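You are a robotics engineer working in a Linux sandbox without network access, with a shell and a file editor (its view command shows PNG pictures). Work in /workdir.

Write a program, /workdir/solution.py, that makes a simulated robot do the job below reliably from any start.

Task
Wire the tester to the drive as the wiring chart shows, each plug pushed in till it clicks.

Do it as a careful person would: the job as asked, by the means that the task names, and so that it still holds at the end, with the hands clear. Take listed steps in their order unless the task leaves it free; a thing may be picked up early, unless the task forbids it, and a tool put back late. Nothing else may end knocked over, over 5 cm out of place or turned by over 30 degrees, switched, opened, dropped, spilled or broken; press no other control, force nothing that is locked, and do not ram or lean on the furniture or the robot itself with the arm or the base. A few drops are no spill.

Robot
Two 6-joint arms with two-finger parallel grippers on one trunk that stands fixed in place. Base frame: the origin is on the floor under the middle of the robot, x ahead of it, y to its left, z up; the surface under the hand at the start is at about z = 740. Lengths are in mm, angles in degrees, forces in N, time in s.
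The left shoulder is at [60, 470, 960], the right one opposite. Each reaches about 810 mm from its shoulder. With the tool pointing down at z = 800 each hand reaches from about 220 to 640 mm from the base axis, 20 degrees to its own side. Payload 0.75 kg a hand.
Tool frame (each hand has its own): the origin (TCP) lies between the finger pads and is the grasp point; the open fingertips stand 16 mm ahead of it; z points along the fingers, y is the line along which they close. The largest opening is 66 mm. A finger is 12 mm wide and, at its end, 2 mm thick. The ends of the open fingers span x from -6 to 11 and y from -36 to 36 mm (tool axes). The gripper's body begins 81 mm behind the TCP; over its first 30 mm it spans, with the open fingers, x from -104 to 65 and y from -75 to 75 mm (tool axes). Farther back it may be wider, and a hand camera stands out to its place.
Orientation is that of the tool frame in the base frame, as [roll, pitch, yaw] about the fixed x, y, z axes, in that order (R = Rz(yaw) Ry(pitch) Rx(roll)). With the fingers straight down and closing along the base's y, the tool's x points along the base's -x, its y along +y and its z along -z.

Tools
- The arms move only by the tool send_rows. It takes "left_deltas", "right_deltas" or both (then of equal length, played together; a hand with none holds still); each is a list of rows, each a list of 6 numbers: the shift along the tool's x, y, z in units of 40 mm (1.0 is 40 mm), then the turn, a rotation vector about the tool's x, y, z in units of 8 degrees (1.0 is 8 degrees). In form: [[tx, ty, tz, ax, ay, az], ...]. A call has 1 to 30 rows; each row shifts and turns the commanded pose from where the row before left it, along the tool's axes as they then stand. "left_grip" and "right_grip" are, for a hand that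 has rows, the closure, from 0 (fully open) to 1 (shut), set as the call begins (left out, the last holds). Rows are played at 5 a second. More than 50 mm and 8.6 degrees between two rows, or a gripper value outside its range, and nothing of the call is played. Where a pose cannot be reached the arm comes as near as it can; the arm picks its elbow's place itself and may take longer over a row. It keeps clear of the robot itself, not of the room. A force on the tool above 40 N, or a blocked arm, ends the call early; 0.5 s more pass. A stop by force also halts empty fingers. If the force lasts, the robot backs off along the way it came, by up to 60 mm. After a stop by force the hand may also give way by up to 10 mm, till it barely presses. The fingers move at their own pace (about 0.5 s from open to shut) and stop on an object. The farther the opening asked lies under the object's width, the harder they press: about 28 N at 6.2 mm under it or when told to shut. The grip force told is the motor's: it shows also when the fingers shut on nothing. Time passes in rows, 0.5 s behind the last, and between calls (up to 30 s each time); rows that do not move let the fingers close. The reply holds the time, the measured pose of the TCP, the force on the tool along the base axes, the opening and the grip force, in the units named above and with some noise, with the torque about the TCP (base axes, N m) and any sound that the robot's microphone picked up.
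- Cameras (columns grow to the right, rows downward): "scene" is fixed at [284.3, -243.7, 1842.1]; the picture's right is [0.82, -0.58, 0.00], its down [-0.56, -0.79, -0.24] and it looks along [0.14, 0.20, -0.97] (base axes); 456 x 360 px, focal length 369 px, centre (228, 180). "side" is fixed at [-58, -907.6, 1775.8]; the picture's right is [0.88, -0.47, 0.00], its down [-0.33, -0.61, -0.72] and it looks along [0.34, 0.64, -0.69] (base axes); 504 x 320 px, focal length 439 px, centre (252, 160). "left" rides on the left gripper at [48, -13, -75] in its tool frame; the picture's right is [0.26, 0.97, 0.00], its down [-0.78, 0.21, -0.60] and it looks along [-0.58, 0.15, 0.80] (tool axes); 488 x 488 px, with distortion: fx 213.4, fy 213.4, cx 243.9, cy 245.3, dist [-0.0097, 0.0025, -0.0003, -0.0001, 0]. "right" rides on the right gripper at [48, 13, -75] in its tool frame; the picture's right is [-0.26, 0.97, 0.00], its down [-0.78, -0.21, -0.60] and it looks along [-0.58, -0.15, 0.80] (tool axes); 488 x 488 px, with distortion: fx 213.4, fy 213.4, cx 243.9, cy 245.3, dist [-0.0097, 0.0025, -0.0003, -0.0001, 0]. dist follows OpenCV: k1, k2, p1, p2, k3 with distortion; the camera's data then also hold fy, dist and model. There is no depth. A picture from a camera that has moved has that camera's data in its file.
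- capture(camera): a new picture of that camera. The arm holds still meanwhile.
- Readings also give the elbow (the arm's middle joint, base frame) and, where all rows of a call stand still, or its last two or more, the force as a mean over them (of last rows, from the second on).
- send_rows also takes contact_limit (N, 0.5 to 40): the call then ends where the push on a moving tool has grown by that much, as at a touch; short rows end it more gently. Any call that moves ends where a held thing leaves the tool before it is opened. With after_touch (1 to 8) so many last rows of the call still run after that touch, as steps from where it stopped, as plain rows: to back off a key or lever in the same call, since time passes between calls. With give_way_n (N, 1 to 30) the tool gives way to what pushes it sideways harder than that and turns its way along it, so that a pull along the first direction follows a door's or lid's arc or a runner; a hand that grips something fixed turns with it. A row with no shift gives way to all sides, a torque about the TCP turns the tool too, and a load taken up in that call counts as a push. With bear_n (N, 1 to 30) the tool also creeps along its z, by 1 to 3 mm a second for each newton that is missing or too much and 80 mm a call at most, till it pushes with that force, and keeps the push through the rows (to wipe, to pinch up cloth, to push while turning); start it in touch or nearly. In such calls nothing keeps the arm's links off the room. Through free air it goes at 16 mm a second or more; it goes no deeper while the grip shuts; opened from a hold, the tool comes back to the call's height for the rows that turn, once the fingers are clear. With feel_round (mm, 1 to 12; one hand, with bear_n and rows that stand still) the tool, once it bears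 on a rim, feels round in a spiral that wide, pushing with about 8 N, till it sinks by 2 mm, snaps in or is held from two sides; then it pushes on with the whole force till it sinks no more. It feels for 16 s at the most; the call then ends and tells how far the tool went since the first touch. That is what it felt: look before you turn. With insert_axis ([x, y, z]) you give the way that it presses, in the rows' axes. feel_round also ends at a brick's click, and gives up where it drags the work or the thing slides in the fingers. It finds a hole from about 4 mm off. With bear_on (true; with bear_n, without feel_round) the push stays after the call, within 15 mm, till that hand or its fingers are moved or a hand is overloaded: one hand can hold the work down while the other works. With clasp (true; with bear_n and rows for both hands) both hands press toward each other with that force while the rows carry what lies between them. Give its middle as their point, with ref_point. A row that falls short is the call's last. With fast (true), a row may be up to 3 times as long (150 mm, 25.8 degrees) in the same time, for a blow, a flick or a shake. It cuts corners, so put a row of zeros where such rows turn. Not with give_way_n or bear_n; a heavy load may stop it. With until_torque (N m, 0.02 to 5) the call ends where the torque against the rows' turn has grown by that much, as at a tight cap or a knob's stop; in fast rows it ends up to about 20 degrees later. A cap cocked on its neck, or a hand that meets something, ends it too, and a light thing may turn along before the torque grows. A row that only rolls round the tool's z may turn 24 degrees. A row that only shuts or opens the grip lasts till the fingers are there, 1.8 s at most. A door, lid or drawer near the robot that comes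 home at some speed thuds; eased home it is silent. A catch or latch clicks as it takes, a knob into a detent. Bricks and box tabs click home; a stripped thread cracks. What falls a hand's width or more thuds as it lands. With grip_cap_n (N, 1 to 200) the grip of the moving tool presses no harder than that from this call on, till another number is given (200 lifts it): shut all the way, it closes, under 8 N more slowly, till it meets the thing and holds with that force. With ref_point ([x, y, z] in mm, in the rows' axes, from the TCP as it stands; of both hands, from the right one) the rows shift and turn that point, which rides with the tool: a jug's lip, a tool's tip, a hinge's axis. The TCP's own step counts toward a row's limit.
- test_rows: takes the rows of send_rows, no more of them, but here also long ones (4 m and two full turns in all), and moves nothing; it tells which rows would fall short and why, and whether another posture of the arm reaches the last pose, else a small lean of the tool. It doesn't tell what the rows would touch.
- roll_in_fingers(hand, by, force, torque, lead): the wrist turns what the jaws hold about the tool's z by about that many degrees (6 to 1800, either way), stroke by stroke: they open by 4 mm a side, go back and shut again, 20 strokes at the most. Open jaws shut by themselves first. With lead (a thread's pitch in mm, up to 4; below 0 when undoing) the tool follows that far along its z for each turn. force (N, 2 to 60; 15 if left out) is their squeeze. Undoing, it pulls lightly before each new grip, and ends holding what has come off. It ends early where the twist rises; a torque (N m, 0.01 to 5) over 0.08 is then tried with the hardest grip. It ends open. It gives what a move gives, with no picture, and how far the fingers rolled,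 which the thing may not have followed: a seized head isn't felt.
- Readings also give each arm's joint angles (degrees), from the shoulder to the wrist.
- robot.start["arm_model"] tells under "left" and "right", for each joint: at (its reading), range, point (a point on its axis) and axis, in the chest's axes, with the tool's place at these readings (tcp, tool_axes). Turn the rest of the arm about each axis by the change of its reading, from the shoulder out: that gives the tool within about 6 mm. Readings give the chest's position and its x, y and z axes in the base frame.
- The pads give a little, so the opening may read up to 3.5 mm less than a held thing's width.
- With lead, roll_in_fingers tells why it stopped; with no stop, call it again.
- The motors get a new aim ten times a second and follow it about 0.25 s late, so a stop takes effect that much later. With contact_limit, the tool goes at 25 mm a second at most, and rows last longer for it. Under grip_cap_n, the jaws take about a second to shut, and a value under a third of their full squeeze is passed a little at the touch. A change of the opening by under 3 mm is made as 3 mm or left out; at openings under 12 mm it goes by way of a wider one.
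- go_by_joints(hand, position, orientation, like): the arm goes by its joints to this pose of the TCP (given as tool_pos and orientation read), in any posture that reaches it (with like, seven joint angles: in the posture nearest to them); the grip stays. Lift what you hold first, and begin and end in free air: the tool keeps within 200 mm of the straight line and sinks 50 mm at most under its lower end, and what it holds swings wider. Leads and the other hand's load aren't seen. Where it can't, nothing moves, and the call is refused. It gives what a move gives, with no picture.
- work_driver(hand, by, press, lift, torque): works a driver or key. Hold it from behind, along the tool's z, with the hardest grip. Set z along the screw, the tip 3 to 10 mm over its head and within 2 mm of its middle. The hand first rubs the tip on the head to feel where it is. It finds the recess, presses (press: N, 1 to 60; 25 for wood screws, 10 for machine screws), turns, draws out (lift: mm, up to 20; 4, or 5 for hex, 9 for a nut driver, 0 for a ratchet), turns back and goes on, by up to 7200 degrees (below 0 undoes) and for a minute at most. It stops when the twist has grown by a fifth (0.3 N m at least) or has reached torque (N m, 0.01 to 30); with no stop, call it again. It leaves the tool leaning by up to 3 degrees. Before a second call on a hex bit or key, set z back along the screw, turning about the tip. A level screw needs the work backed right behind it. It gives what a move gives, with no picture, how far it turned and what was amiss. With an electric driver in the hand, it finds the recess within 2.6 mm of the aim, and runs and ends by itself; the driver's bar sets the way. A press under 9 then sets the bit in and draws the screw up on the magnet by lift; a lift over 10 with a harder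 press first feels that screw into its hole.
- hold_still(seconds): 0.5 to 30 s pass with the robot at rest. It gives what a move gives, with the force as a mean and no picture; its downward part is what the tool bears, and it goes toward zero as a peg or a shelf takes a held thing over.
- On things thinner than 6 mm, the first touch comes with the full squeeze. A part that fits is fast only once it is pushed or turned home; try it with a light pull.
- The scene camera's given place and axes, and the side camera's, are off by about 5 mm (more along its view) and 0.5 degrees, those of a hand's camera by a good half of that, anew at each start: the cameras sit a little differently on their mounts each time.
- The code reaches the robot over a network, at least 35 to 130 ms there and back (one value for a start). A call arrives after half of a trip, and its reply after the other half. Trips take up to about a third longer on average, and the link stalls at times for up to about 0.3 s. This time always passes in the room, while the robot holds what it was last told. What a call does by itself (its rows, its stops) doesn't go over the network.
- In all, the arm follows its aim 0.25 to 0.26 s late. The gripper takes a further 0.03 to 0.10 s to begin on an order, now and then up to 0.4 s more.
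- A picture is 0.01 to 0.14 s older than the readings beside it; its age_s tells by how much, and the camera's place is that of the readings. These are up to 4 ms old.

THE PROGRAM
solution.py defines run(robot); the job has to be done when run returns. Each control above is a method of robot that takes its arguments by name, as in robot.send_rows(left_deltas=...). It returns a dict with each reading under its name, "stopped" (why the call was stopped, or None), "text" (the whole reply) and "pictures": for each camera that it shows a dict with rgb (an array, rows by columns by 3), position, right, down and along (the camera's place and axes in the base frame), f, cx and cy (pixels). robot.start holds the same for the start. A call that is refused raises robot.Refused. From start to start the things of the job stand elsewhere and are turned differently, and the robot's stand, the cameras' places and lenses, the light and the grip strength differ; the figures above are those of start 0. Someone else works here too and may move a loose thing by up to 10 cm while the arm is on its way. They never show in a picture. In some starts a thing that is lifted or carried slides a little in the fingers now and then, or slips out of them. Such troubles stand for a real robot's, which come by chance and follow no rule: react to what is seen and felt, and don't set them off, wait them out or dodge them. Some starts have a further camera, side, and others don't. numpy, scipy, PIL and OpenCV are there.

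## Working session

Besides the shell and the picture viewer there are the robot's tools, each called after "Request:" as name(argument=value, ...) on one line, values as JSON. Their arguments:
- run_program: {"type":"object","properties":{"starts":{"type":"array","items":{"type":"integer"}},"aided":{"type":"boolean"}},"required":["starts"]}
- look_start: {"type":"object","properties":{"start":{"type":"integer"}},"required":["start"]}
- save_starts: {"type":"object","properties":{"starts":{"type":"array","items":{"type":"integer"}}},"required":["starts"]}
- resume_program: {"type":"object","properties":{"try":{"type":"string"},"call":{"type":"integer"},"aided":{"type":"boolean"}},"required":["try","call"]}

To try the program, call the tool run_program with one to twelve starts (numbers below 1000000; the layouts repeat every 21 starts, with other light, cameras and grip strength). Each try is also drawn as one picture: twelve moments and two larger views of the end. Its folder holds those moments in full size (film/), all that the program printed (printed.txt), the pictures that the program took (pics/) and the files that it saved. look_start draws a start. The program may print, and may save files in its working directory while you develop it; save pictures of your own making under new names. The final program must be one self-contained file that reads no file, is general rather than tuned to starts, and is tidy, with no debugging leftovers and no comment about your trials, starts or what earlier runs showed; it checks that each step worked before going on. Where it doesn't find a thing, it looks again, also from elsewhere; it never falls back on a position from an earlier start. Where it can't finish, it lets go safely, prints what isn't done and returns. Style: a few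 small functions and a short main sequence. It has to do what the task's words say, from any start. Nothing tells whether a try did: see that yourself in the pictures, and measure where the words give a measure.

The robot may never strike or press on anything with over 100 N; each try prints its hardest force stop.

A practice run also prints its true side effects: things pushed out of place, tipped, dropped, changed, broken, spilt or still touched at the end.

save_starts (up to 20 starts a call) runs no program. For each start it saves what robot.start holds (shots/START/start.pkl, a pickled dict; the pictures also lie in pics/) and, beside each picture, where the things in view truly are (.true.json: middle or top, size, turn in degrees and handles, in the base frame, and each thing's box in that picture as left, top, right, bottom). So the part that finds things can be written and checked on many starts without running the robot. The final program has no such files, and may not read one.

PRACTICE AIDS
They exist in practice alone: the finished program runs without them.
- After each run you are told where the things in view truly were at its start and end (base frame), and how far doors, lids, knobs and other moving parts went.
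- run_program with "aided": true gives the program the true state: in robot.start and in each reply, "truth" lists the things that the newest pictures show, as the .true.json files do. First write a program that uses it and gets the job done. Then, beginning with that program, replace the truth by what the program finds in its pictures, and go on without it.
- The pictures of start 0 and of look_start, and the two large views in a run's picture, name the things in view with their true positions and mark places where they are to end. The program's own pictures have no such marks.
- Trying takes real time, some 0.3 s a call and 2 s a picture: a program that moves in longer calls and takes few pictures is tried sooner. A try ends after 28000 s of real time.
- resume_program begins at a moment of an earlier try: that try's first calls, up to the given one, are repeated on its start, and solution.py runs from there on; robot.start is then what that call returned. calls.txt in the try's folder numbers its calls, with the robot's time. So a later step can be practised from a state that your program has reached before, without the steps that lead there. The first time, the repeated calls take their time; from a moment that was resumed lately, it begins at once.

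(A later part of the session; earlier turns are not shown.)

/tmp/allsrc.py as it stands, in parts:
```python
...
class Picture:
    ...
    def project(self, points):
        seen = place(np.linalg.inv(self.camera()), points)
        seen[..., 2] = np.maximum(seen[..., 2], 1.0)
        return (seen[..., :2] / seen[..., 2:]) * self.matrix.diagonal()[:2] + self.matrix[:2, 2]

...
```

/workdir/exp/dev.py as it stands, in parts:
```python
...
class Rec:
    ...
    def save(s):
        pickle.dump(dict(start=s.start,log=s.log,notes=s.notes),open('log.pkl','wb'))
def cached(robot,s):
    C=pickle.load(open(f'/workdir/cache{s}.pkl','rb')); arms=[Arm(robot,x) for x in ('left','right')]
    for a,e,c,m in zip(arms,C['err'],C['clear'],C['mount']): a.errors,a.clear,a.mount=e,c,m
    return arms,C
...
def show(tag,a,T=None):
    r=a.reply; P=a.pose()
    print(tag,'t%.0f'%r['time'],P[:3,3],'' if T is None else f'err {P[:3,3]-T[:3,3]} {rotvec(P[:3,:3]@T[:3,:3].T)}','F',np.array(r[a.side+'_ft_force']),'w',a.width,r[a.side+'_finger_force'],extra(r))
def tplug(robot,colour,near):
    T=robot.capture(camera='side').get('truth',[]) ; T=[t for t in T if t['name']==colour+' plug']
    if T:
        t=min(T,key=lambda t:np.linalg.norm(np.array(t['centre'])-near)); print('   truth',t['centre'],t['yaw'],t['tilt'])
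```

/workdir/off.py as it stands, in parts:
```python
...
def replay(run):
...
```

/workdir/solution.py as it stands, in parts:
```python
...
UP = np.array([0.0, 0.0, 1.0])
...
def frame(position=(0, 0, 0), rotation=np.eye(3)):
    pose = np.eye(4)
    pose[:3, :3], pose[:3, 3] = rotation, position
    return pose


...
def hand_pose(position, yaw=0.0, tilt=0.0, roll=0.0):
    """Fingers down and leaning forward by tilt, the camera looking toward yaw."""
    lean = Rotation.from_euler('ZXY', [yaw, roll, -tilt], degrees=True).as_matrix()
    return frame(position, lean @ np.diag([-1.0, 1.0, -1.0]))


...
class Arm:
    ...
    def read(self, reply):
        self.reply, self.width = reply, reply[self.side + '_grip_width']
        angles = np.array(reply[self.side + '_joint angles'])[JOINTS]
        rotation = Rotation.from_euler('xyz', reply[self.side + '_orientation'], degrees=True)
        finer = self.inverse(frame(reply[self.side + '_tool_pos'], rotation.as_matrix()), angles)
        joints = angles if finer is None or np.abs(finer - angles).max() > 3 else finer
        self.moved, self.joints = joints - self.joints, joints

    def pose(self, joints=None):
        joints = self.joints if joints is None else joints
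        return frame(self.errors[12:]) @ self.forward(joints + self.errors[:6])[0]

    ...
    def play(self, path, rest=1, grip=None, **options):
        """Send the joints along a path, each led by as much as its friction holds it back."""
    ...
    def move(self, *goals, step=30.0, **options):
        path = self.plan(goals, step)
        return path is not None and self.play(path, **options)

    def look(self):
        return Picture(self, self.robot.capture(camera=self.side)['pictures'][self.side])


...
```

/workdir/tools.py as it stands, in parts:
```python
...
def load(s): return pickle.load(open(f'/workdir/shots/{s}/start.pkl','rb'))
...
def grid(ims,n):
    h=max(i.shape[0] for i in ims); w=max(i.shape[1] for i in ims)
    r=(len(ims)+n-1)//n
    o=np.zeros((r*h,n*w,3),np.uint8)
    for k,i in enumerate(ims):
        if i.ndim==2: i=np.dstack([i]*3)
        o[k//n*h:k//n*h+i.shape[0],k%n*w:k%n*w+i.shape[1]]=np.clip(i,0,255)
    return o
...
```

```bash
cd /workdir; ls; ls src exp runs; cat src/a_core.py
```

```text
cache1.pkl
cal1.pkl
exp
off.py
pics
runs
shots
solution.py
src
start0
tools.py
v
exp:
an1.py
ba.py
dev.py
e1.py
e2.py
e3.py
e4.py
e5.py
fit1.py
fit2.py
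fit3.py
kin.py
lib0.py

runs:
003_start0
004_start0
004_start5
005_start0
007_start1
008_start1

src:
a_core.py
b_calib.py
c_sockets.py
"""Wire the tester to the drive as the wiring chart shows.

Poses are 4 x 4 matrices in the base frame; lengths are in mm, angles in degrees.
"""
import itertools

import cv2
import numpy as np
from scipy import ndimage
from scipy.optimize import least_squares, linear_sum_assignment
from scipy.spatial.transform import Rotation

UP = np.array([0.0, 0.0, 1.0])
JOINTS = [0, 1, 3, 4, 5, 6]
FRICTION = np.array([0.27, 0.62, 0.45, 0.11, 0.13, 0.28])  # how far each joint trails its command


# ---------------------------------------------------------------- geometry

def unit(v):
    return np.asarray(v, float) / np.linalg.norm(v, axis=-1, keepdims=True)


def frame(position=(0, 0, 0), rotation=np.eye(3)):
    pose = np.eye(4)
    pose[:3, :3], pose[:3, 3] = rotation, position
    return pose


def turn(rotvec):
    return cv2.Rodrigues(np.radians(np.asarray(rotvec, float)))[0]


def rotvec(rotation):
    return Rotation.from_matrix(rotation).as_rotvec(degrees=True)


def place(pose, points):
    return np.asarray(points, float) @ pose[:3, :3].T + pose[:3, 3]


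def hand_pose(position, yaw=0.0, tilt=0.0, roll=0.0):
    """Fingers down and leaning forward by tilt, the camera looking toward yaw."""
    lean = Rotation.from_euler('ZXY', [yaw, roll, -tilt], degrees=True).as_matrix()
    return frame(position, lean @ np.diag([-1.0, 1.0, -1.0]))


def line(start, end, step=30.0, step_turn=6.5):
    """Poses along the straight way from start to end, without the first."""
    shift, spin = end[:3, 3] - start[:3, 3], rotvec(end[:3, :3] @ start[:3, :3].T)
    count = int(max(np.linalg.norm(shift) / step, np.linalg.norm(spin) / step_turn)) + 1
    return [frame(start[:3, 3] + shift * k / count, turn(spin * k / count) @ start[:3, :3])
            for k in range(1, count + 1)]


# ---------------------------------------------------------------- arms

class Arm:
    """One arm, steered by its true pose: the readings corrected by `errors`."""

    def __init__(self, robot, side):
        self.robot, self.side, self.sign = robot, side, 1 if side == 'left' else -1
        model, chest = robot.start['arm_model'][side], robot.start['chest position']
        self.zero = np.array(model['at'])[JOINTS]
        self.limits = np.array(model['range'])[JOINTS]
        self.pivots = np.array(model['point'])[JOINTS] + chest
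        self.axes = unit(np.array(model['axis'])[JOINTS])
        self.tool = frame(np.add(model['tcp'], chest), turn(rotvec(np.transpose(model['tool_axes']))))
        self.errors = np.zeros(15)  # joint zeros, camera shift, camera turn, shift of the arm
        self.trail = np.zeros(6)    # -1 to 1: on which side of its friction each joint rests
        self.clear = None           # the pixels that the open fingers leave free
        self.joints = self.zero
        self.read(robot.start)
        camera = robot.start['pictures'][side]
        given = frame(camera['position'], np.transpose([camera[k] for k in ('right', 'down', 'along')]))
        self.mount = np.linalg.inv(self.forward(self.joints)[0]) @ given
        self.mount[:3, :3] = turn(rotvec(self.mount[:3, :3]))

    def forward(self, joints):
        """The tool's pose at these joint angles, and its Jacobian."""
        pose, axes, pivots = np.eye(4), [], []
        for axis, pivot, angle in zip(self.axes, self.pivots, joints - self.zero):
            axes.append(pose[:3, :3] @ axis)
            pivots.append(place(pose, pivot))
            spin = turn(axis * angle)
            pose = pose @ frame(pivot - spin @ pivot, spin)
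        pose = pose @ self.tool
        return pose, np.vstack([np.radians(np.cross(axes, pose[:3, 3] - pivots)).T, np.transpose(axes)])

    def inverse(self, goal, joints):
        """The joint angles near the given ones that reach goal, or None."""
        for _ in range(40):
            pose, jacobian = self.forward(joints)
            miss = np.r_[goal[:3, 3] - pose[:3, 3], rotvec(goal[:3, :3] @ pose[:3, :3].T)]
            if np.abs(miss).max() < 0.005:
                return joints
            step = np.linalg.lstsq(jacobian, miss, rcond=None)[0]
            joints = joints + step * min(1.0, 20 / np.abs(step).max())
        return None

    def read(self, reply):
        self.reply, self.width = reply, reply[self.side + '_grip_width']
        angles = np.array(reply[self.side + '_joint angles'])[JOINTS]
        rotation = Rotation.from_euler('xyz', reply[self.side + '_orientation'], degrees=True)
        finer = self.inverse(frame(reply[self.side + '_tool_pos'], rotation.as_matrix()), angles)
        joints = angles if finer is None or np.abs(finer - angles).max() > 3 else finer
        self.moved, self.joints = joints - self.joints, joints

    def pose(self, joints=None):
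        joints = self.joints if joints is None else joints
        return frame(self.errors[12:]) @ self.forward(joints + self.errors[:6])[0]

    def lens(self):
        """The camera's pose in the tool frame."""
        return self.mount @ frame(self.errors[6:9], turn(self.errors[9:12]))

    def joints_for(self, pose, near):
        joints = self.inverse(frame(-self.errors[12:]) @ pose, near + self.errors[:6])
        return None if joints is None else joints - self.errors[:6]

    def plan(self, goals, step=30.0):
        """Joint angles along straight lines through the goals, or None where they leave the reach."""
        path, start = [self.joints], self.pose()
        for goal in goals:
            for pose in line(start, goal, step):
                joints = self.joints_for(pose, path[-1])
                if joints is None or np.abs(joints - np.clip(joints, *self.limits.T)).max() > 0:
                    return None
                path.append(joints)
            start = goal
        return path

    def play(self, path, rest=1, grip=None, **options):
        """Send the joints along a path, each led by as much as its friction holds it back."""
        trail, rows = self.trail, []
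        last = self.forward(path[0] + trail * FRICTION)[0]
        for before, joints in zip(path, path[1:]):
            lead = np.clip((joints - before) / 0.06, -1, 1)
            trail = trail + (np.sign(lead) - trail) * lead ** 2
            for pose in line(last, self.forward(joints + trail * FRICTION)[0], 45, 8):
                change, last = np.linalg.inv(last) @ pose, pose
                rows.append(np.r_[change[:3, 3] / 40, rotvec(change[:3, :3]) / 8].tolist())
        rows += [[0.0] * 6] * rest
        if grip is not None:
            options[self.side + '_grip'] = float(1 - grip / 66)
        for first in range(0, len(rows), 30):
            self.read(self.robot.send_rows(**{self.side + '_deltas': rows[first:first + 30]}, **options))
            if self.reply['stopped']:
                trail = np.zeros(6)
                break
        self.trail = trail
        return not self.reply['stopped']

    def move(self, *goals, step=30.0, **options):
        path = self.plan(goals, step)
        return path is not None and self.play(path, **options)

    def look(self):
        return Picture(self, self.robot.capture(camera=self.side)['pictures'][self.side])


class Picture:
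    """An undistorted picture from a hand's camera."""

    def __init__(self, arm, data):
        self.arm, self.joints, self.width = arm, arm.joints, arm.width
        self.matrix = np.array([[data['f'], 0, data['cx']],
                                [0, data.get('fy', data['f']), data['cy']], [0, 0, 1.0]])
        size = data['rgb'].shape[1::-1]
        maps = cv2.initUndistortRectifyMap(self.matrix, np.array(data.get('dist', np.zeros(5)), float),
                                           None, self.matrix, size, cv2.CV_32FC1)
        self.rgb = cv2.remap(data['rgb'], *maps, cv2.INTER_CUBIC, borderMode=cv2.BORDER_REPLICATE)
        self.grey = cv2.cvtColor(self.rgb, cv2.COLOR_RGB2GRAY)
        self.features = None

    def camera(self):
        return self.arm.pose(self.joints) @ self.arm.lens()

    def project(self, points):
        seen = place(np.linalg.inv(self.camera()), points)
        seen[..., 2] = np.maximum(seen[..., 2], 1.0)
        return (seen[..., :2] / seen[..., 2:]) * self.matrix.diagonal()[:2] + self.matrix[:2, 2]

    def rays(self, pixels):
        """Directions of these pixels in the camera's own axes."""
        return unit(np.c_[pixels, np.ones(len(pixels))] @ np.linalg.inv(self.matrix).T)

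    def sample(self, image, points):
        """The values of an image of this picture at 3D points (rows by columns by 3), and where it sees them."""
        pixels = self.project(points).astype(np.float32)
        return (cv2.remap(image, pixels, None, cv2.INTER_LINEAR),
                cv2.remap(self.arm.clear, pixels, None, cv2.INTER_NEAREST) > 0)
```

```bash
cd /workdir; cat src/b_calib.py src/c_sockets.py; cat exp/dev.py exp/e5.py; cat off.py tools.py
```

```text
# ---------------------------------------------------------------- calibration

ERROR_SPREAD = np.array([2, 1, 1, 4, 2, 4] + [2.0] * 3 + [0.35] * 3 + [0.8] * 3)


def mask_fingers(arm, pictures):
    """The fingers are what stays dark in all of a hand's pictures."""
    light = np.percentile([p.grey for p in pictures if p.arm is arm], 85, axis=0)
    dark = ndimage.binary_opening(light < 0.5 * np.percentile(light, 70), iterations=2)
    arm.clear = (~ndimage.binary_dilation(dark, iterations=3, border_value=1)).astype(np.uint8)


def matched_rays(first, second):
    """Rays, in each camera's axes, to features that both pictures show."""
    for picture in (first, second):
        if picture.features is None:
            finder = cv2.SIFT_create(1200, contrastThreshold=0.015, enable_precise_upscale=True)
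            free = cv2.erode(picture.arm.clear, np.ones((7, 7)))
            spots, looks = finder.detectAndCompute(cv2.normalize(picture.grey, None, 0, 255, cv2.NORM_MINMAX), free)
            picture.features = np.array([spot.pt for spot in spots]), looks
    if min(len(first.features[0]), len(second.features[0])) < 15:
        return None
    pairs = cv2.BFMatcher().knnMatch(first.features[1], second.features[1], k=2)
    pairs = np.array([(a.queryIdx, a.trainIdx) for a, b in pairs if a.distance < 0.68 * b.distance])
    if len(pairs) < 15:
        return None
    here, there = first.rays(first.features[0][pairs[:, 0]]), second.rays(second.features[0][pairs[:, 1]])
    agree = cv2.findEssentialMat(here[:, :2] / here[:, 2:], there[:, :2] / there[:, 2:], np.eye(3),
                                 cv2.RANSAC, 0.999, 0.004)[1]
    if agree is None or agree.sum() < 12:
        return None
    return here[agree.ravel() > 0], there[agree.ravel() > 0]


def calibrate(arms, pictures):
    """Set the arms' errors so that the rays to the same feature meet. Returns the median miss in pixels."""
    found = [(i, k, matched_rays(pictures[i], pictures[k]))
             for i, k in itertools.combinations(range(len(pictures)), 2)]
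    found = [(i, k, *rays) for i, k, rays in found if rays is not None]
    one, other = (np.concatenate([np.full(len(pair[2]), pair[n]) for pair in found]) for n in (0, 1))
    here, there = (np.concatenate([pair[n] for pair in found]) for n in (2, 3))
    weight = np.concatenate([np.full(len(pair[2]), (1 + len(pair[2]) / 15) ** -0.5) for pair in found])

    def misses(errors):
        for arm, own in zip(arms, errors.reshape(2, -1)):
            arm.errors = own * ERROR_SPREAD
        cameras = np.array([picture.camera() for picture in pictures])
        a = np.einsum('nij,nj->ni', cameras[one, :3, :3], here)
        b = np.einsum('nij,nj->ni', cameras[other, :3, :3], there)
        base = cameras[other, :3, 3] - cameras[one, :3, 3]
        across_a, across_b = np.cross(base, a), np.cross(base, b)
        size = np.sqrt((across_a ** 2 + across_b ** 2).sum(1) + 25)
        return pictures[0].matrix[0, 0] * (across_a * b).sum(1) / size

    errors = np.concatenate([arm.errors / ERROR_SPREAD for arm in arms])
    for tolerance in (30, 10, 4, 2, 1, 0.6, 0.4, 0.4, 0.4):
        miss = misses(errors)
        trust = weight / np.hypot(miss, tolerance) * 1.5
        slopes = np.transpose([(misses(errors + step) - miss) * trust / 1e-3 for step in 1e-3 * np.eye(30)])
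        errors = errors - np.linalg.solve(slopes.T @ slopes + np.eye(30), slopes.T @ (miss * trust) + errors)
    return np.median(np.abs(misses(errors)))


# ---------------------------------------------------------------- sockets

TABLE_Z = 740.0
# Brightness of a socket from its middle outward: hole, lip, lead-in, ring, panel.
SOCKET_RADII = [0, 4.3, 4.9, 5.5, 6.2, 8.1, 8.8, 10.7, 11.4, 20]
SOCKET_SHADES = [0, 0, 0.7, 0.7, 0.3, 0.3, 1, 1, 0.3, 0.3]


def sheet(centre, right, down, width, height, step):
    """A grid of 3D points on a plane, as the pixels of a flat view of it."""
    across, along = (step * (np.arange(2 * n + 1) - n) for n in (round(width / step / 2), round(height / step / 2)))
    return centre + across[None, :, None] * right + along[:, None, None] * down


def socket_likeness(picture, points, step):
    """How much the picture looks like a socket at each point of a sheet; NaN where it is hidden."""
    half = round(13 / step)
    shades = np.interp(np.hypot(*np.ogrid[-4 * half:4 * half + 1, -4 * half:4 * half + 1]) * step / 4,
                       SOCKET_RADII, SOCKET_SHADES)
    pattern = ndimage.gaussian_filter(shades, 4 * 0.5 / step)[::4, ::4].astype(np.float32)
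    flat, seen = picture.sample(picture.grey.astype(np.float32), points)
    if not seen.any():
        return np.full(seen.shape, np.nan)
    likeness = np.pad(cv2.matchTemplate(flat, pattern, cv2.TM_CCOEFF_NORMED), half)
    whole = ndimage.minimum_filter(seen, 2 * half - 1, mode='constant')
    return np.where(whole, likeness, np.nan)


def sweep_for_sockets(pictures):
    """Rough places of the sockets: where upright planes, swept across the bench, show one in all pictures."""
    found = []
    for x in np.arange(440, 660, 4.0):
        points = sheet([x, -50, TABLE_Z + 50], [0, -1, 0], -UP, 1100, 90, 1.5)
        each = np.array([socket_likeness(p, points, 1.5) for p in pictures if p.camera()[0, 3] < x - 60])
        score = np.nansum(each, 0) / (np.isfinite(each).sum(0) + 2)
        peaks = (score == ndimage.maximum_filter(score, 9)) & (score > 0.2)
        found += zip(score[peaks], points[peaks])
    places = []
    for _, point in sorted(found, key=lambda pair: -pair[0]):
        if all(np.hypot(*(point - other)[:2] * [0.3, 1]) > 25 for other in places):
            places.append(point)
    return places


def sight_socket(picture, centre, inward, reach=4.0):
    """Where on its panel one picture shows the socket, or None."""
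    points = sheet(centre, np.cross(inward, UP), -UP, 26 + 2 * reach, 26 + 2 * reach, 0.25)
    likeness = np.nan_to_num(socket_likeness(picture, points, 0.25))
    peak = np.unravel_index(likeness.argmax(), likeness.shape)
    around = tuple(slice(k - 2, k + 3) for k in peak)
    if likeness[peak] < 0.6 or not likeness[around].all():
        return None
    weight = likeness[around] - likeness[around].min()
    return (points[around] * weight[..., None] ** 2).sum((0, 1)) / (weight ** 2).sum()


def locate_socket(pictures, centre, inward):
    """The point where the lines of sight to a socket meet, or None if too few pictures show it."""
    for reach in (7.0, 3.0):
        eyes = [(p.camera()[:3, 3], p) for p in pictures]
        sights = [(eye, sight_socket(p, centre, inward, reach)) for eye, p in eyes
                  if unit(centre - eye) @ inward > 0.45]
        sights = [(eye, spot) for eye, spot in sights if spot is not None]
        if len(sights) < 3:
            return None
        across = np.array([(np.eye(3) - np.outer(unit(spot - eye), unit(spot - eye)))
                           / np.linalg.norm(spot - eye) ** 2 for eye, spot in sights])
        centre = np.linalg.solve(across.sum(0), np.einsum('nij,nj->i', across, [spot for _, spot in sights]))
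    return centre


import pickle, time
np.set_printoptions(precision=1, suppress=True, linewidth=170)
class Rec:
    def __init__(s, robot):
        s.r=robot; s.start=robot.start; s.Refused=robot.Refused; s.log=[]; s.notes=[]
    def __getattr__(s,name):
        f=getattr(s.r,name)
        def g(**k):
            r=f(**k); s.log.append((name,k,r)); return r
        return g
    def save(s):
        pickle.dump(dict(start=s.start,log=s.log,notes=s.notes),open('log.pkl','wb'))
def cached(robot,s):
    C=pickle.load(open(f'/workdir/cache{s}.pkl','rb')); arms=[Arm(robot,x) for x in ('left','right')]
    for a,e,c,m in zip(arms,C['err'],C['clear'],C['mount']): a.errors,a.clear,a.mount=e,c,m
    return arms,C
def extra(rep):
    return ' | '.join(l for l in rep['text'].split('\n') if not l.startswith(('left','right','chest','time','truth')))[:400]
def show(tag,a,T=None):
    r=a.reply; P=a.pose()
    print(tag,'t%.0f'%r['time'],P[:3,3],'' if T is None else f'err {P[:3,3]-T[:3,3]} {rotvec(P[:3,:3]@T[:3,:3].T)}','F',np.array(r[a.side+'_ft_force']),'w',a.width,r[a.side+'_finger_force'],extra(r))
def tplug(robot,colour,near):
    T=robot.capture(camera='side').get('truth',[]) ; T=[t for t in T if t['name']==colour+' plug']
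    if T:
        t=min(T,key=lambda t:np.linalg.norm(np.array(t['centre'])-near)); print('   truth',t['centre'],t['yaw'],t['tilt'])
def run(robot):
    robot=Rec(robot)
    (L,R),C=cached(robot,1)
    for a in (L,R): a.move(hand_pose((300,a.sign*400,1000)))
    tilt=20; yaw=91; ax=np.array([np.cos(np.radians(yaw)),np.sin(np.radians(yaw)),0])
    c=np.array([471,193,747.6]); tip=c+28.5*ax
    ahead=11
    G=hand_pose(tip-31*ax,yaw,tilt); G[:3,3]-=ahead*G[:3,2]
    up=lambda T,h: frame(T[:3,3]+h*UP,T[:3,:3])
    print(L.move(up(G,120),up(G,45))); L.look()
    L.move(up(G,22),grip=26); show('pre',L,up(G,22)); L.look()
    for h in (10,2,0,-2,-4): L.move(up(G,h),rest=2); show('down',L,up(G,h))
    L.look()
    L.play([L.joints],rest=4,grip=0); show('shut',L); L.look()
    hold=np.linalg.inv(L.pose())@hand_pose(tip,yaw,0); print('hold',hold[:3,3])
    L.move(up(G,60)); show('lift',L); L.look()
    S=np.array([496.5,12.1,783.5]); at=lambda d: hand_pose(S-[d,0,0])@np.linalg.inv(hold)
    L.move(up(at(50),40),at(40)); show('near',L,at(40)); L.look()
    R.move(hand_pose((400,-300,900),60,20),hand_pose((420,-150,815),85,25)); R.look()
    for d in (25,15,9,4,1): L.move(at(d),rest=2); show('in%d'%d,L,at(d)); d in(15,4) and (L.look(),R.look())
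    for k in range(10):
        L.play([L.joints,L.joints_for(frame([3,0,0])@L.pose(),L.joints)],rest=2); show('push',L,at(0))
        if 'click' in L.reply['text'] or L.reply['stopped']: break
    L.look(); R.look(); tplug(robot,'green',S)
    L.play([L.joints],rest=4,grip=24); show('open',L)
    L.move(up(at(20),40)); L.look(); R.look(); tplug(robot,'green',S)
    robot.save()
import sys,pickle,glob,time,json,numpy as np
from tools import *
G={}
def loadsrc():
    src=''.join(open(f).read() for f in sorted(glob.glob('/workdir/src/*.py')))
    open('/tmp/allsrc.py','w').write(src); exec(compile(src,'/tmp/allsrc.py','exec'),G); return G
globals().update({k:v for k,v in loadsrc().items() if not k.startswith('__')})
np.set_printoptions(precision=2,suppress=True,linewidth=180)
class R_: pass
def replay(run):
    D=pickle.load(open(f'/workdir/runs/{run}/log.pkl','rb')); r=R_(); r.start=D['start']
    arms=[Arm(r,s) for s in ('left','right')]; pics=[]
    for n,(name,k,rep) in enumerate(D['log']):
        if name=='capture':
            c=k['camera']
            if c in('left','right'):
                p=Picture(arms[c=='right'],rep['pictures'][c]); p.call=n; p.truth=rep.get('truth'); pics.append(p)
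        elif 'left_tool_pos' in rep:
            for a in arms: a.read(rep)
    return arms,pics,D
def truth(s):
    T={}
    for f in glob.glob(f'/workdir/shots/{s}/pics/*.true.json'):
        for t in json.load(open(f))['things']:
            if 'plug' in t['name']: T[(t['name'].split()[0],t['centre'][1]>-50)]=np.array(t['centre'])
    return T
import pickle, numpy as np, cv2, json
from PIL import Image
def load(s): return pickle.load(open(f'/workdir/shots/{s}/start.pkl','rb'))
def up(im,k): return cv2.resize(np.ascontiguousarray(im),None,fx=k,fy=k,interpolation=cv2.INTER_CUBIC)
def save(name,im): Image.fromarray(np.clip(im,0,255).astype(np.uint8)).save('/workdir/v/'+name+'.png')
def grid(ims,n):
    h=max(i.shape[0] for i in ims); w=max(i.shape[1] for i in ims)
    r=(len(ims)+n-1)//n
    o=np.zeros((r*h,n*w,3),np.uint8)
    for k,i in enumerate(ims):
        if i.ndim==2: i=np.dstack([i]*3)
        o[k//n*h:k//n*h+i.shape[0],k%n*w:k%n*w+i.shape[1]]=np.clip(i,0,255)
    return o
def lab(im,t):
    im=np.ascontiguousarray(im).copy(); cv2.putText(im,str(t),(4,16),cv2.FONT_HERSHEY_SIMPLEX,0.55,(255,0,0),2); return im
```

```bash
cd /workdir; cat runs/008_start1/printed.txt; cat runs/008_start1/calls.txt | cut -c1-160 | tail -25; cat exp/e4.py; ls shots/1 shots/1/pics; head -c 1500 shots/1/pics/000_scene.true.json
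```

```text
True
pre t11 [470.4 187.8 778.4] err [-0.7  1.  -1.5] [ 0.1 -0.1 -0.1] F [ 1.7 -1.2  3.3] w 25.9 0.0 
down t12 [470.6 187.1 767.6] err [-0.5  0.4 -0.3] [ 0.2 -0.1  0.2] F [-9.9  8.5  2.3] w 25.9 0.2 
down t14 [472.  185.6 760.9] err [ 0.9 -1.1  1. ] [-0.4 -0.1 -0.1] F [-8.   5.7  2.7] w 25.9 0.1 
down t15 [470.9 187.7 757.7] err [-0.2  1.  -0.2] [-0.   0.  -0.2] F [ 0.9 -0.2  1.5] w 25.9 0.0 
down t16 [471.8 186.9 756.9] err [0.7 0.1 0.9] [0.3 0.2 0.2] F [-9.  10.   4.3] w 25.9 0.1 
down t17 [471.8 187.  756.9] err [0.7 0.2 3. ] [ 0.1 -0.2  0.2] F [ 8.8 -4.9  3.6] w 25.9 0.1 
shut t19 [469.  186.4 756.6]  F [ 5.8 -4.2  3.5] w 13.7 33.0 
hold [-29.8  -1.9  20.5]
lift t20 [469.8 187.7 810.7]  F [-0.7 -0.6 -5.2] w 13.7 33.6 
near t24 [424.5  14.9 796.7] err [3.1 0.7 4.2] [ 0.2 -0.4  0.4] F [-6.8 10.1  2.1] w 13.7 32.8 
in25 t30 [436.2  15.1 791.1] err [-0.3  0.9 -1.4] [ 0.1 -0.1 -0. ] F [-8.2 12.8  1.5] w 13.7 33.2 
in15 t31 [445.8  14.2 792.7] err [-0.7  0.   0.2] [ 0.2 -0.1 -0. ] F [-9.6 12.1  2.3] w 13.7 32.5 
in9 t32 [453.4  13.5 791. ] err [ 0.9 -0.7 -1.5] [-0.3  0.3 -0.2] F [-5.   3.8  0.6] w 13.7 32.9 
in4 t34 [456.8  14.2 792.9] err [-0.7  0.1  0.4] [ 0.2 -0.1 -0.1] F [-9.4 12.6  3.1] w 13.7 32.8 
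in1 t35 [460.4  14.2 792.9] err [-0.1  0.1  0.4] [ 0.  -0.   0.3] F [-10.3  13.4   1.4] w 13.7 33.1 
push t36 [462.6  13.3 792.6] err [ 1.1 -0.9  0.1] [-0.   0.1  0.2] F [-10.6  12.8   2.1] w 13.7 33.2 
push t37 [463.1  11.7 792.8] err [ 1.6 -2.5  0.3] [-0.1  0.3 -0. ] F [-10.2  11.6   1.9] w 13.5 32.7 
push t38 [464.7  11.3 792.7] err [ 3.2 -2.9  0.2] [0.1 0.3 0. ] F [-13.8  15.1   3.8] w 13.5 33.4 
push t40 [465.2  11.1 792.8] err [ 3.7 -3.1  0.3] [0.3 0.5 0. ] F [-15.6  16.9   3.9] w 13.5 33.2 
push t41 [466.3  10.6 792.7] err [ 4.8 -3.6  0.2] [0.5 0.8 0.1] F [-18.5  19.8   5.7] w 13.5 33.1 
push t42 [468.6  10.8 792.2] err [ 7.1 -3.4 -0.3] [0.6 0.9 0.1] F [-20.3  20.4   6.7] w 13.7 32.9 
push t43 [469.2  10.2 790.7] err [ 7.7 -4.  -1.8] [ 0.8  1.4 -0. ] F [-19.4  18.3   6.5] w 13.7 33.2 
push t44 [469.4  10.1 790.3] err [ 8.  -4.  -2.2] [ 1.   1.7 -0.1] F [-23.7  23.5   7.9] w 13.7 33.4 
push t45 [469.7   9.8 789.6] err [ 8.3 -4.4 -2.9] [ 1.1  2.  -0.1] F [-25.8  24.9   8.6] w 13.7 32.9 
push t46 [469.7  10.2 789.5] err [ 8.3 -4.  -3. ] [ 1.4  2.3 -0.1] F [-3.   4.2  1.5] w 13.7 33.1 stops so far: 1, the hardest at 40 N | stopped in row 3 (left hand): the force on the tool passed its limit at 40 N (the readings are from after the stop); the commanded pose is now the measured one
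   truth [473.0, 11.0, 783.0] 63.0 95
open t48 [470.1   9.6 789.5]  F [ 1.5 -0.3  0.7] w 23.8 0.0 stops so far: 1, the hardest at 40 N
   truth [472.0, 12.0, 788.0] 116.0 84
23 31.1 s capture
24 31.1 s capture
25 32.3 s send_rows
26 33.5 s send_rows
27 33.6 s capture
28 33.6 s capture
29 34.8 s send_rows
30 36.0 s send_rows
31 37.2 s send_rows
32 38.4 s send_rows
33 39.5 s send_rows
34 40.7 s send_rows
35 41.9 s send_rows
36 43.0 s send_rows
37 44.2 s send_rows
38 45.4 s send_rows
39 46.4 s send_rows
40 46.4 s capture
41 46.5 s capture
42 46.6 s capture
43 48.2 s send_rows
44 49.3 s send_rows
45 49.4 s capture
46 49.5 s capture
47 49.6 s capture
VIEWS=[(330,250,1000,0,-20),(350,70,980,0,-10),(420,30,1040,0,45),(400,60,900,0,20),(430,10,860,10,30),(440,190,870,-25,20),(340,270,920,-35,25),(340,120,840,0,15),(380,30,900,40,15),(400,150,900,75,5),(350,200,860,90,25)]
def run(robot):
    robot=Rec(robot)
    arms=[Arm(robot,s) for s in ('left','right')]
    for a in arms: a.move(hand_pose((300,a.sign*400,1000)))
    for a in arms:
        for x,y,z,yaw,tilt in VIEWS:
            T=hand_pose((x,a.sign*y-(a.sign<0)*130,z),a.sign*yaw,tilt)
            ok=a.move(T,rest=3); e1=a.pose()[:3,3]-T[:3,3]
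            a.move(T,rest=2); e2=a.pose()[:3,3]-T[:3,3]
            a.move(T,rest=2); e3=a.pose()[:3,3]-T[:3,3]
            robot.notes.append((a.side,ok,e1,e2,e3,rotvec(a.pose()[:3,:3]@T[:3,:3].T),a.joints))
            a.look()
        a.move(hand_pose((300,a.sign*400,1000)))
    robot.save()
shots/1:
pics
start.pkl

shots/1/pics:
000_left.json
000_left.png
000_left.true.json
000_right.json
000_right.png
000_right.true.json
000_scene.json
000_scene.png
000_scene.true.json
000_side.json
000_side.png
000_side.true.json
{"time_s": 0.0, "things": [{"name": "black lead", "centre": [225.0, -228.0, 743.0], "corners": [[241.0, -508.0, 747.0], [210.0, 53.0, 748.0], [210.0, 53.0, 748.0], [241.0, -508.0, 747.0]], "top_z": 748.0, "box": [203, 168, 364, 306]}, {"name": "black plug", "centre": [208.0, 79.0, 747.0], "size": [15.0, 15.0, 57.0], "yaw": -176.0, "tilt": 90, "foot_top_z": [740.0, 755.0], "box": [184, 305, 204, 322]}, {"name": "black plug", "centre": [242.0, -535.0, 747.0], "size": [15.0, 15.0, 57.0], "yaw": -176.0, "tilt": 90, "foot_top_z": [740.0, 755.0], "box": [363, 155, 379, 169]}, {"name": "purple lead", "centre": [339.0, -109.0, 743.0], "corners": [[364.0, 170.0, 748.0], [364.0, 170.0, 748.0], [318.0, -389.0, 748.0], [318.0, -389.0, 748.0]], "top_z": 748.0, "box": [178, 171, 311, 259]}, {"name": "purple plug", "centre": [366.0, 197.0, 747.0], "size": [15.0, 15.0, 57.0], "yaw": 177.0, "tilt": 90, "foot_top_z": [740.0, 755.0], "box": [110, 285, 123, 297]}, {"name": "purple plug", "centre": [316.0, -416.0, 747.0], "size": [15.0, 15.0, 57.0], "yaw": -5.0, "tilt": 90, "foot_top_z": [740.0, 755.0], "box": [311, 160, 329, 173]}, {"name": "orange lead", "centre": [373.0, -279.0, 744.0], "corners": [[456.0, -19.0, 752.0], [456.0, -19.0, 752.0], [354.0, -557.0, 747.0], [354.0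, -557.0, 747.0]], "top_z": 752.0, "box": [186, 127, 350, 211]}, {"name": "orange plug", "centre": [470.0, 3.0, 752.0], "size": [15.0, 15.0, 57.0], "yaw": 136.0, "tilt": 90, "foot_top_z": [744.0, 759.0]}, {"name": "orange pl
```

View /workdir/start0/pics/000_scene.png

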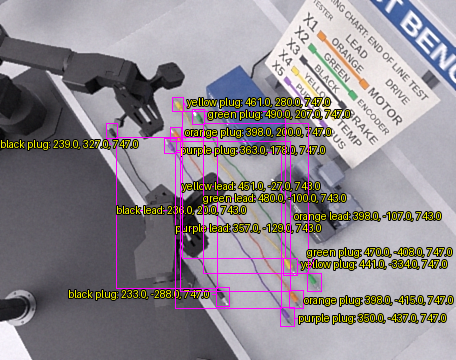

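```bash
cd /workdir; cat > exp/e6.py <<'EOF'
def run(robot):
    robot=Rec(robot)
    (L,R),C=cached(robot,1)
    for a in (L,R): a.move(hand_pose((300,a.sign*400,1000)))
    tilt=20; yaw=91; ax=np.array([np.cos(np.radians(yaw)),np.sin(np.radians(yaw)),0])
    c=np.array([471,193,747.6]); tip=c+28.5*ax
    ahead=11
    G=hand_pose(tip-31*ax,yaw,tilt); G[:3,3]-=ahead*G[:3,2]
    up=lambda T,h: frame(T[:3,3]+h*UP,T[:3,:3])
    L.move(up(G,120),up(G,45))
    L.move(up(G,22),grip=26)
    for h in (10,2,-1): L.move(up(G,h),rest=2)
    L.play([L.joints],rest=4,grip=0); show('shut',L)
    hold=np.linalg.inv(L.pose())@hand_pose(tip,yaw,0); hold[:3,:3]=G[:3,:3].T@hand_pose(tip,yaw,0)[:3,:3]; hold[1,3]=0
    L.move(up(G,60))
    S=np.array([496.5,12.1,783.5]); at=lambda d: hand_pose(S-[d,0,0])@np.linalg.inv(hold)
    L.move(up(at(50),40),at(40))
    R.move(hand_pose((400,-300,900),60,20),hand_pose((420,-150,815),85,25))
    for d in (25,15,9,4,1): L.move(at(d),rest=2)
    show('in',L,at(0)); L.look(); R.look(); tplug(robot,'green',S)
    axis=(L.pose()[:3,:3].T@[1,0,0]).tolist()
    L.read(robot.send_rows(left_deltas=[[0.0]*6]*5,bear_n=25,feel_round=3,insert_axis=axis)); show('feel',L,at(0)); print(L.reply['text'])
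    L.look(); R.look(); tplug(robot,'green',S)
    if 'click' not in L.reply['text']:
        L.read(robot.send_rows(left_deltas=[[0.0]*6]*15,bear_n=30,insert_axis=axis)); show('bear',L,at(0))
        L.look(); R.look(); tplug(robot,'green',S)
    L.trail=np.zeros(6)
    L.play([L.joints],rest=4,grip=24); show('open',L)
    L.move(up(at(20),40)); L.look(); R.look(); tplug(robot,'green',S)
    robot.save()
EOF
cat src/*.py exp/dev.py exp/e6.py > solution.py
```

```text
(no output)
```

Request:
run_program(starts=[1], aided=true)

```text
start 1: the program ran to its end; ended at 41 s after 32 calls; force stops 2, the hardest at 40 N; side effects: none; picture: runs/009_start1/film.png
truly, at the start (base frame, mm): black lead middle [225.0, -228.0, 743.0]; black plug middle [208.0, 79.0, 747.0], turned -176.0 degrees; black plug middle [242.0, -535.0, 747.0], turned -176.0 degrees; purple lead middle [339.0, -109.0, 743.0]; purple plug middle [366.0, 197.0, 747.0], turned 177.0 degrees; purple plug middle [316.0, -416.0, 747.0], turned -5.0 degrees; orange lead middle [373.0, -279.0, 744.0]; orange plug middle [470.0, 3.0, 752.0], turned 136.0 degrees; orange plug middle [355.0, -584.0, 747.0], turned 0.0 degrees; yellow lead middle [402.0, -249.0, 743.0]; yellow plug middle [410.0, 59.0, 747.0], turned 179.0 degrees; yellow plug middle [394.0, -556.0, 747.0], turned -2.0 degrees; green lead middle [471.0, -114.0, 743.0]; green plug middle [471.0, 193.0, 747.0], turned -179.0 degrees; green plug middle [471.0, -422.0, 747.0], turned -1.0 degrees
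truly, at the end (base frame, mm): black lead middle [225.0, -228.0, 743.0]; black plug middle [208.0, 79.0, 747.0], turned -176.0 degrees; black plug middle [242.0, -535.0, 747.0], turned -176.0 degrees; purple lead middle [339.0, -109.0, 743.0]; purple plug middle [366.0, 197.0, 747.0], turned 177.0 degrees; purple plug middle [316.0, -416.0, 747.0], turned -5.0 degrees; orange lead middle [374.0, -279.0, 744.0]; orange plug middle [464.0, 9.0, 752.0], turned 148.0 degrees; orange plug middle [355.0, -584.0, 748.0], turned 0.0 degrees; yellow lead middle [402.0, -248.0, 743.0]; yellow plug middle [410.0, 59.0, 748.0], turned 177.0 degrees; yellow plug middle [393.0, -556.0, 748.0], turned 1.0 degrees; green lead middle [454.0, -124.0, 751.0]; green plug middle [472.0, 12.0, 787.0], turned 129.0 degrees; green plug middle [454.0, -407.0, 748.0], turned -177.0 degrees; wiring chart middle [768.0, -147.0, 913.0], turned -90.0 degrees
shut t16 [471.3 185.8 757.6]  F [-3.8  3.3  2.1] w 13.3 33.1 
in t32 [460.6  12.2 793.4] err [-0.2  0.1  0.1] [ 0.   0.4 -0.1] F [-11.   13.5   1.4] w 13.3 33.7 
   truth [465.0, 13.0, 784.0] 83.0 91
feel t36 [468.9  11.  792.1] err [ 8.1 -1.1 -1.2] [ 1.6  2.9 -1.4] F [-3.5  3.7  1.2] w 13.7 32.7 the left tool went since the first touch: [5.9, 0.1, -1.4] | stops so far: 1, the hardest at 40 N | stopped in row 5 (left hand): the force on the tool passed its limit at 40 N (the readings are from after the stop); the commanded pose is now the measured one
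time: 35.9
left_tool_pos: [468.7, 12.8, 795.2]
left_orientation: [178.6, 17.3, -179.5]
left_ft_force: [-3.5, 3.7, 1.2]
left_mean force: [-16.9, 15.82, 5.01]
left_ft_torque: [-0.08, 0.01, -0.02]
left_grip_width: 13.7
left_finger_force: 32.7
left_joint angles: [52.9, 59.7, 0.0, 44.6, -15.9, 67.2, 58.7]
left_elbow: [234.1, 239.0, 1060.0]
right_tool_pos: [416.8, -148.6, 811.1]
right_orientation: [-179.0, 23.6, -92.0]
right_ft_force: [3.1, 2.2, -0.2]
right_mean force: [-4.82, -3.68, 1.91]
right_ft_torque: [-0.04, 0.1, 0.01]
right_grip_width: 66.1
right_finger_force: 0.1
right_joint angles: [34.6, 29.6, 0.0, 101.6, 30.6, 37.5, -75.9]
right_elbow: [225.0, -355.9, 1191.1]
left joints allow a turn about the tool's z of: [230.0, -110.0]
the left tool went since the first touch: [5.9, 0.1, -1.4]
chest position: [0.0, -0.1, 960.1]
chest axes: [[1.0, 0.0, 0.0], [0.0, 1.0, 0.0], [0.0, 0.0, 1.0]]
stops so far: 1, the hardest at 40 N
stopped in row 5 (left hand): the force on the tool passed its limit at 40 N (the readings are from after the stop); the commanded pose is now the measured one
   truth [473.0, 12.0, 783.0] 47.0 94
bear t38 [469.8  10.  790.9] err [ 9.  -2.1 -2.4] [ 2.8  4.7 -1. ] F [  8.4 -14.3   1.3] w 14.0 33.1 stops so far: 2, the hardest at 40 N | stopped in row 5 (left hand): the force on the tool passed its limit at 40 N (the readings are from after the stop); the commanded pose is now the measured one
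   truth [473.0, 11.0, 782.0] 32.0 96
open t39 [470.1   9.6 789.8]  F [  8.4 -10.4  -1. ] w 23.9 0.0 stops so far: 2, the hardest at 40 N
   truth [472.0, 12.0, 787.0] 129.0 87
```

```bash
cd /workdir; cat > /tmp/a.py <<'EOF'
from off import *
arms,pics,D=replay('009_start1')
C=pickle.load(open('cache1.pkl','rb'))
for a,e,c,m in zip(arms,C['err'],C['clear'],C['mount']): a.errors,a.clear,a.mount=e,c,m
ims=[]
for p in pics:
    u,v=p.project(np.array([485,12,783.5])).astype(int)
    h=45 if p.arm.side=='right' else 60
    ims.append(up(p.rgb[max(v-h,0):v+h,u-h:u+h][::-1,::-1],360/(2*h)))
save('a',grid(ims[0::2]+ims[1::2],4))
EOF
PYTHONPATH=. python3 /tmp/a.py
```

```text
Traceback (most recent call last):
  File "/tmp/a.py", line 1, in <module>
    from off import *
  File "/workdir/off.py", line 2, in <module>
    from tools import *
  File "/workdir/tools.py", line 1, in <module>
    import pickle, numpy as np, cv2, json
ModuleNotFoundError: No module named 'cv2'
```

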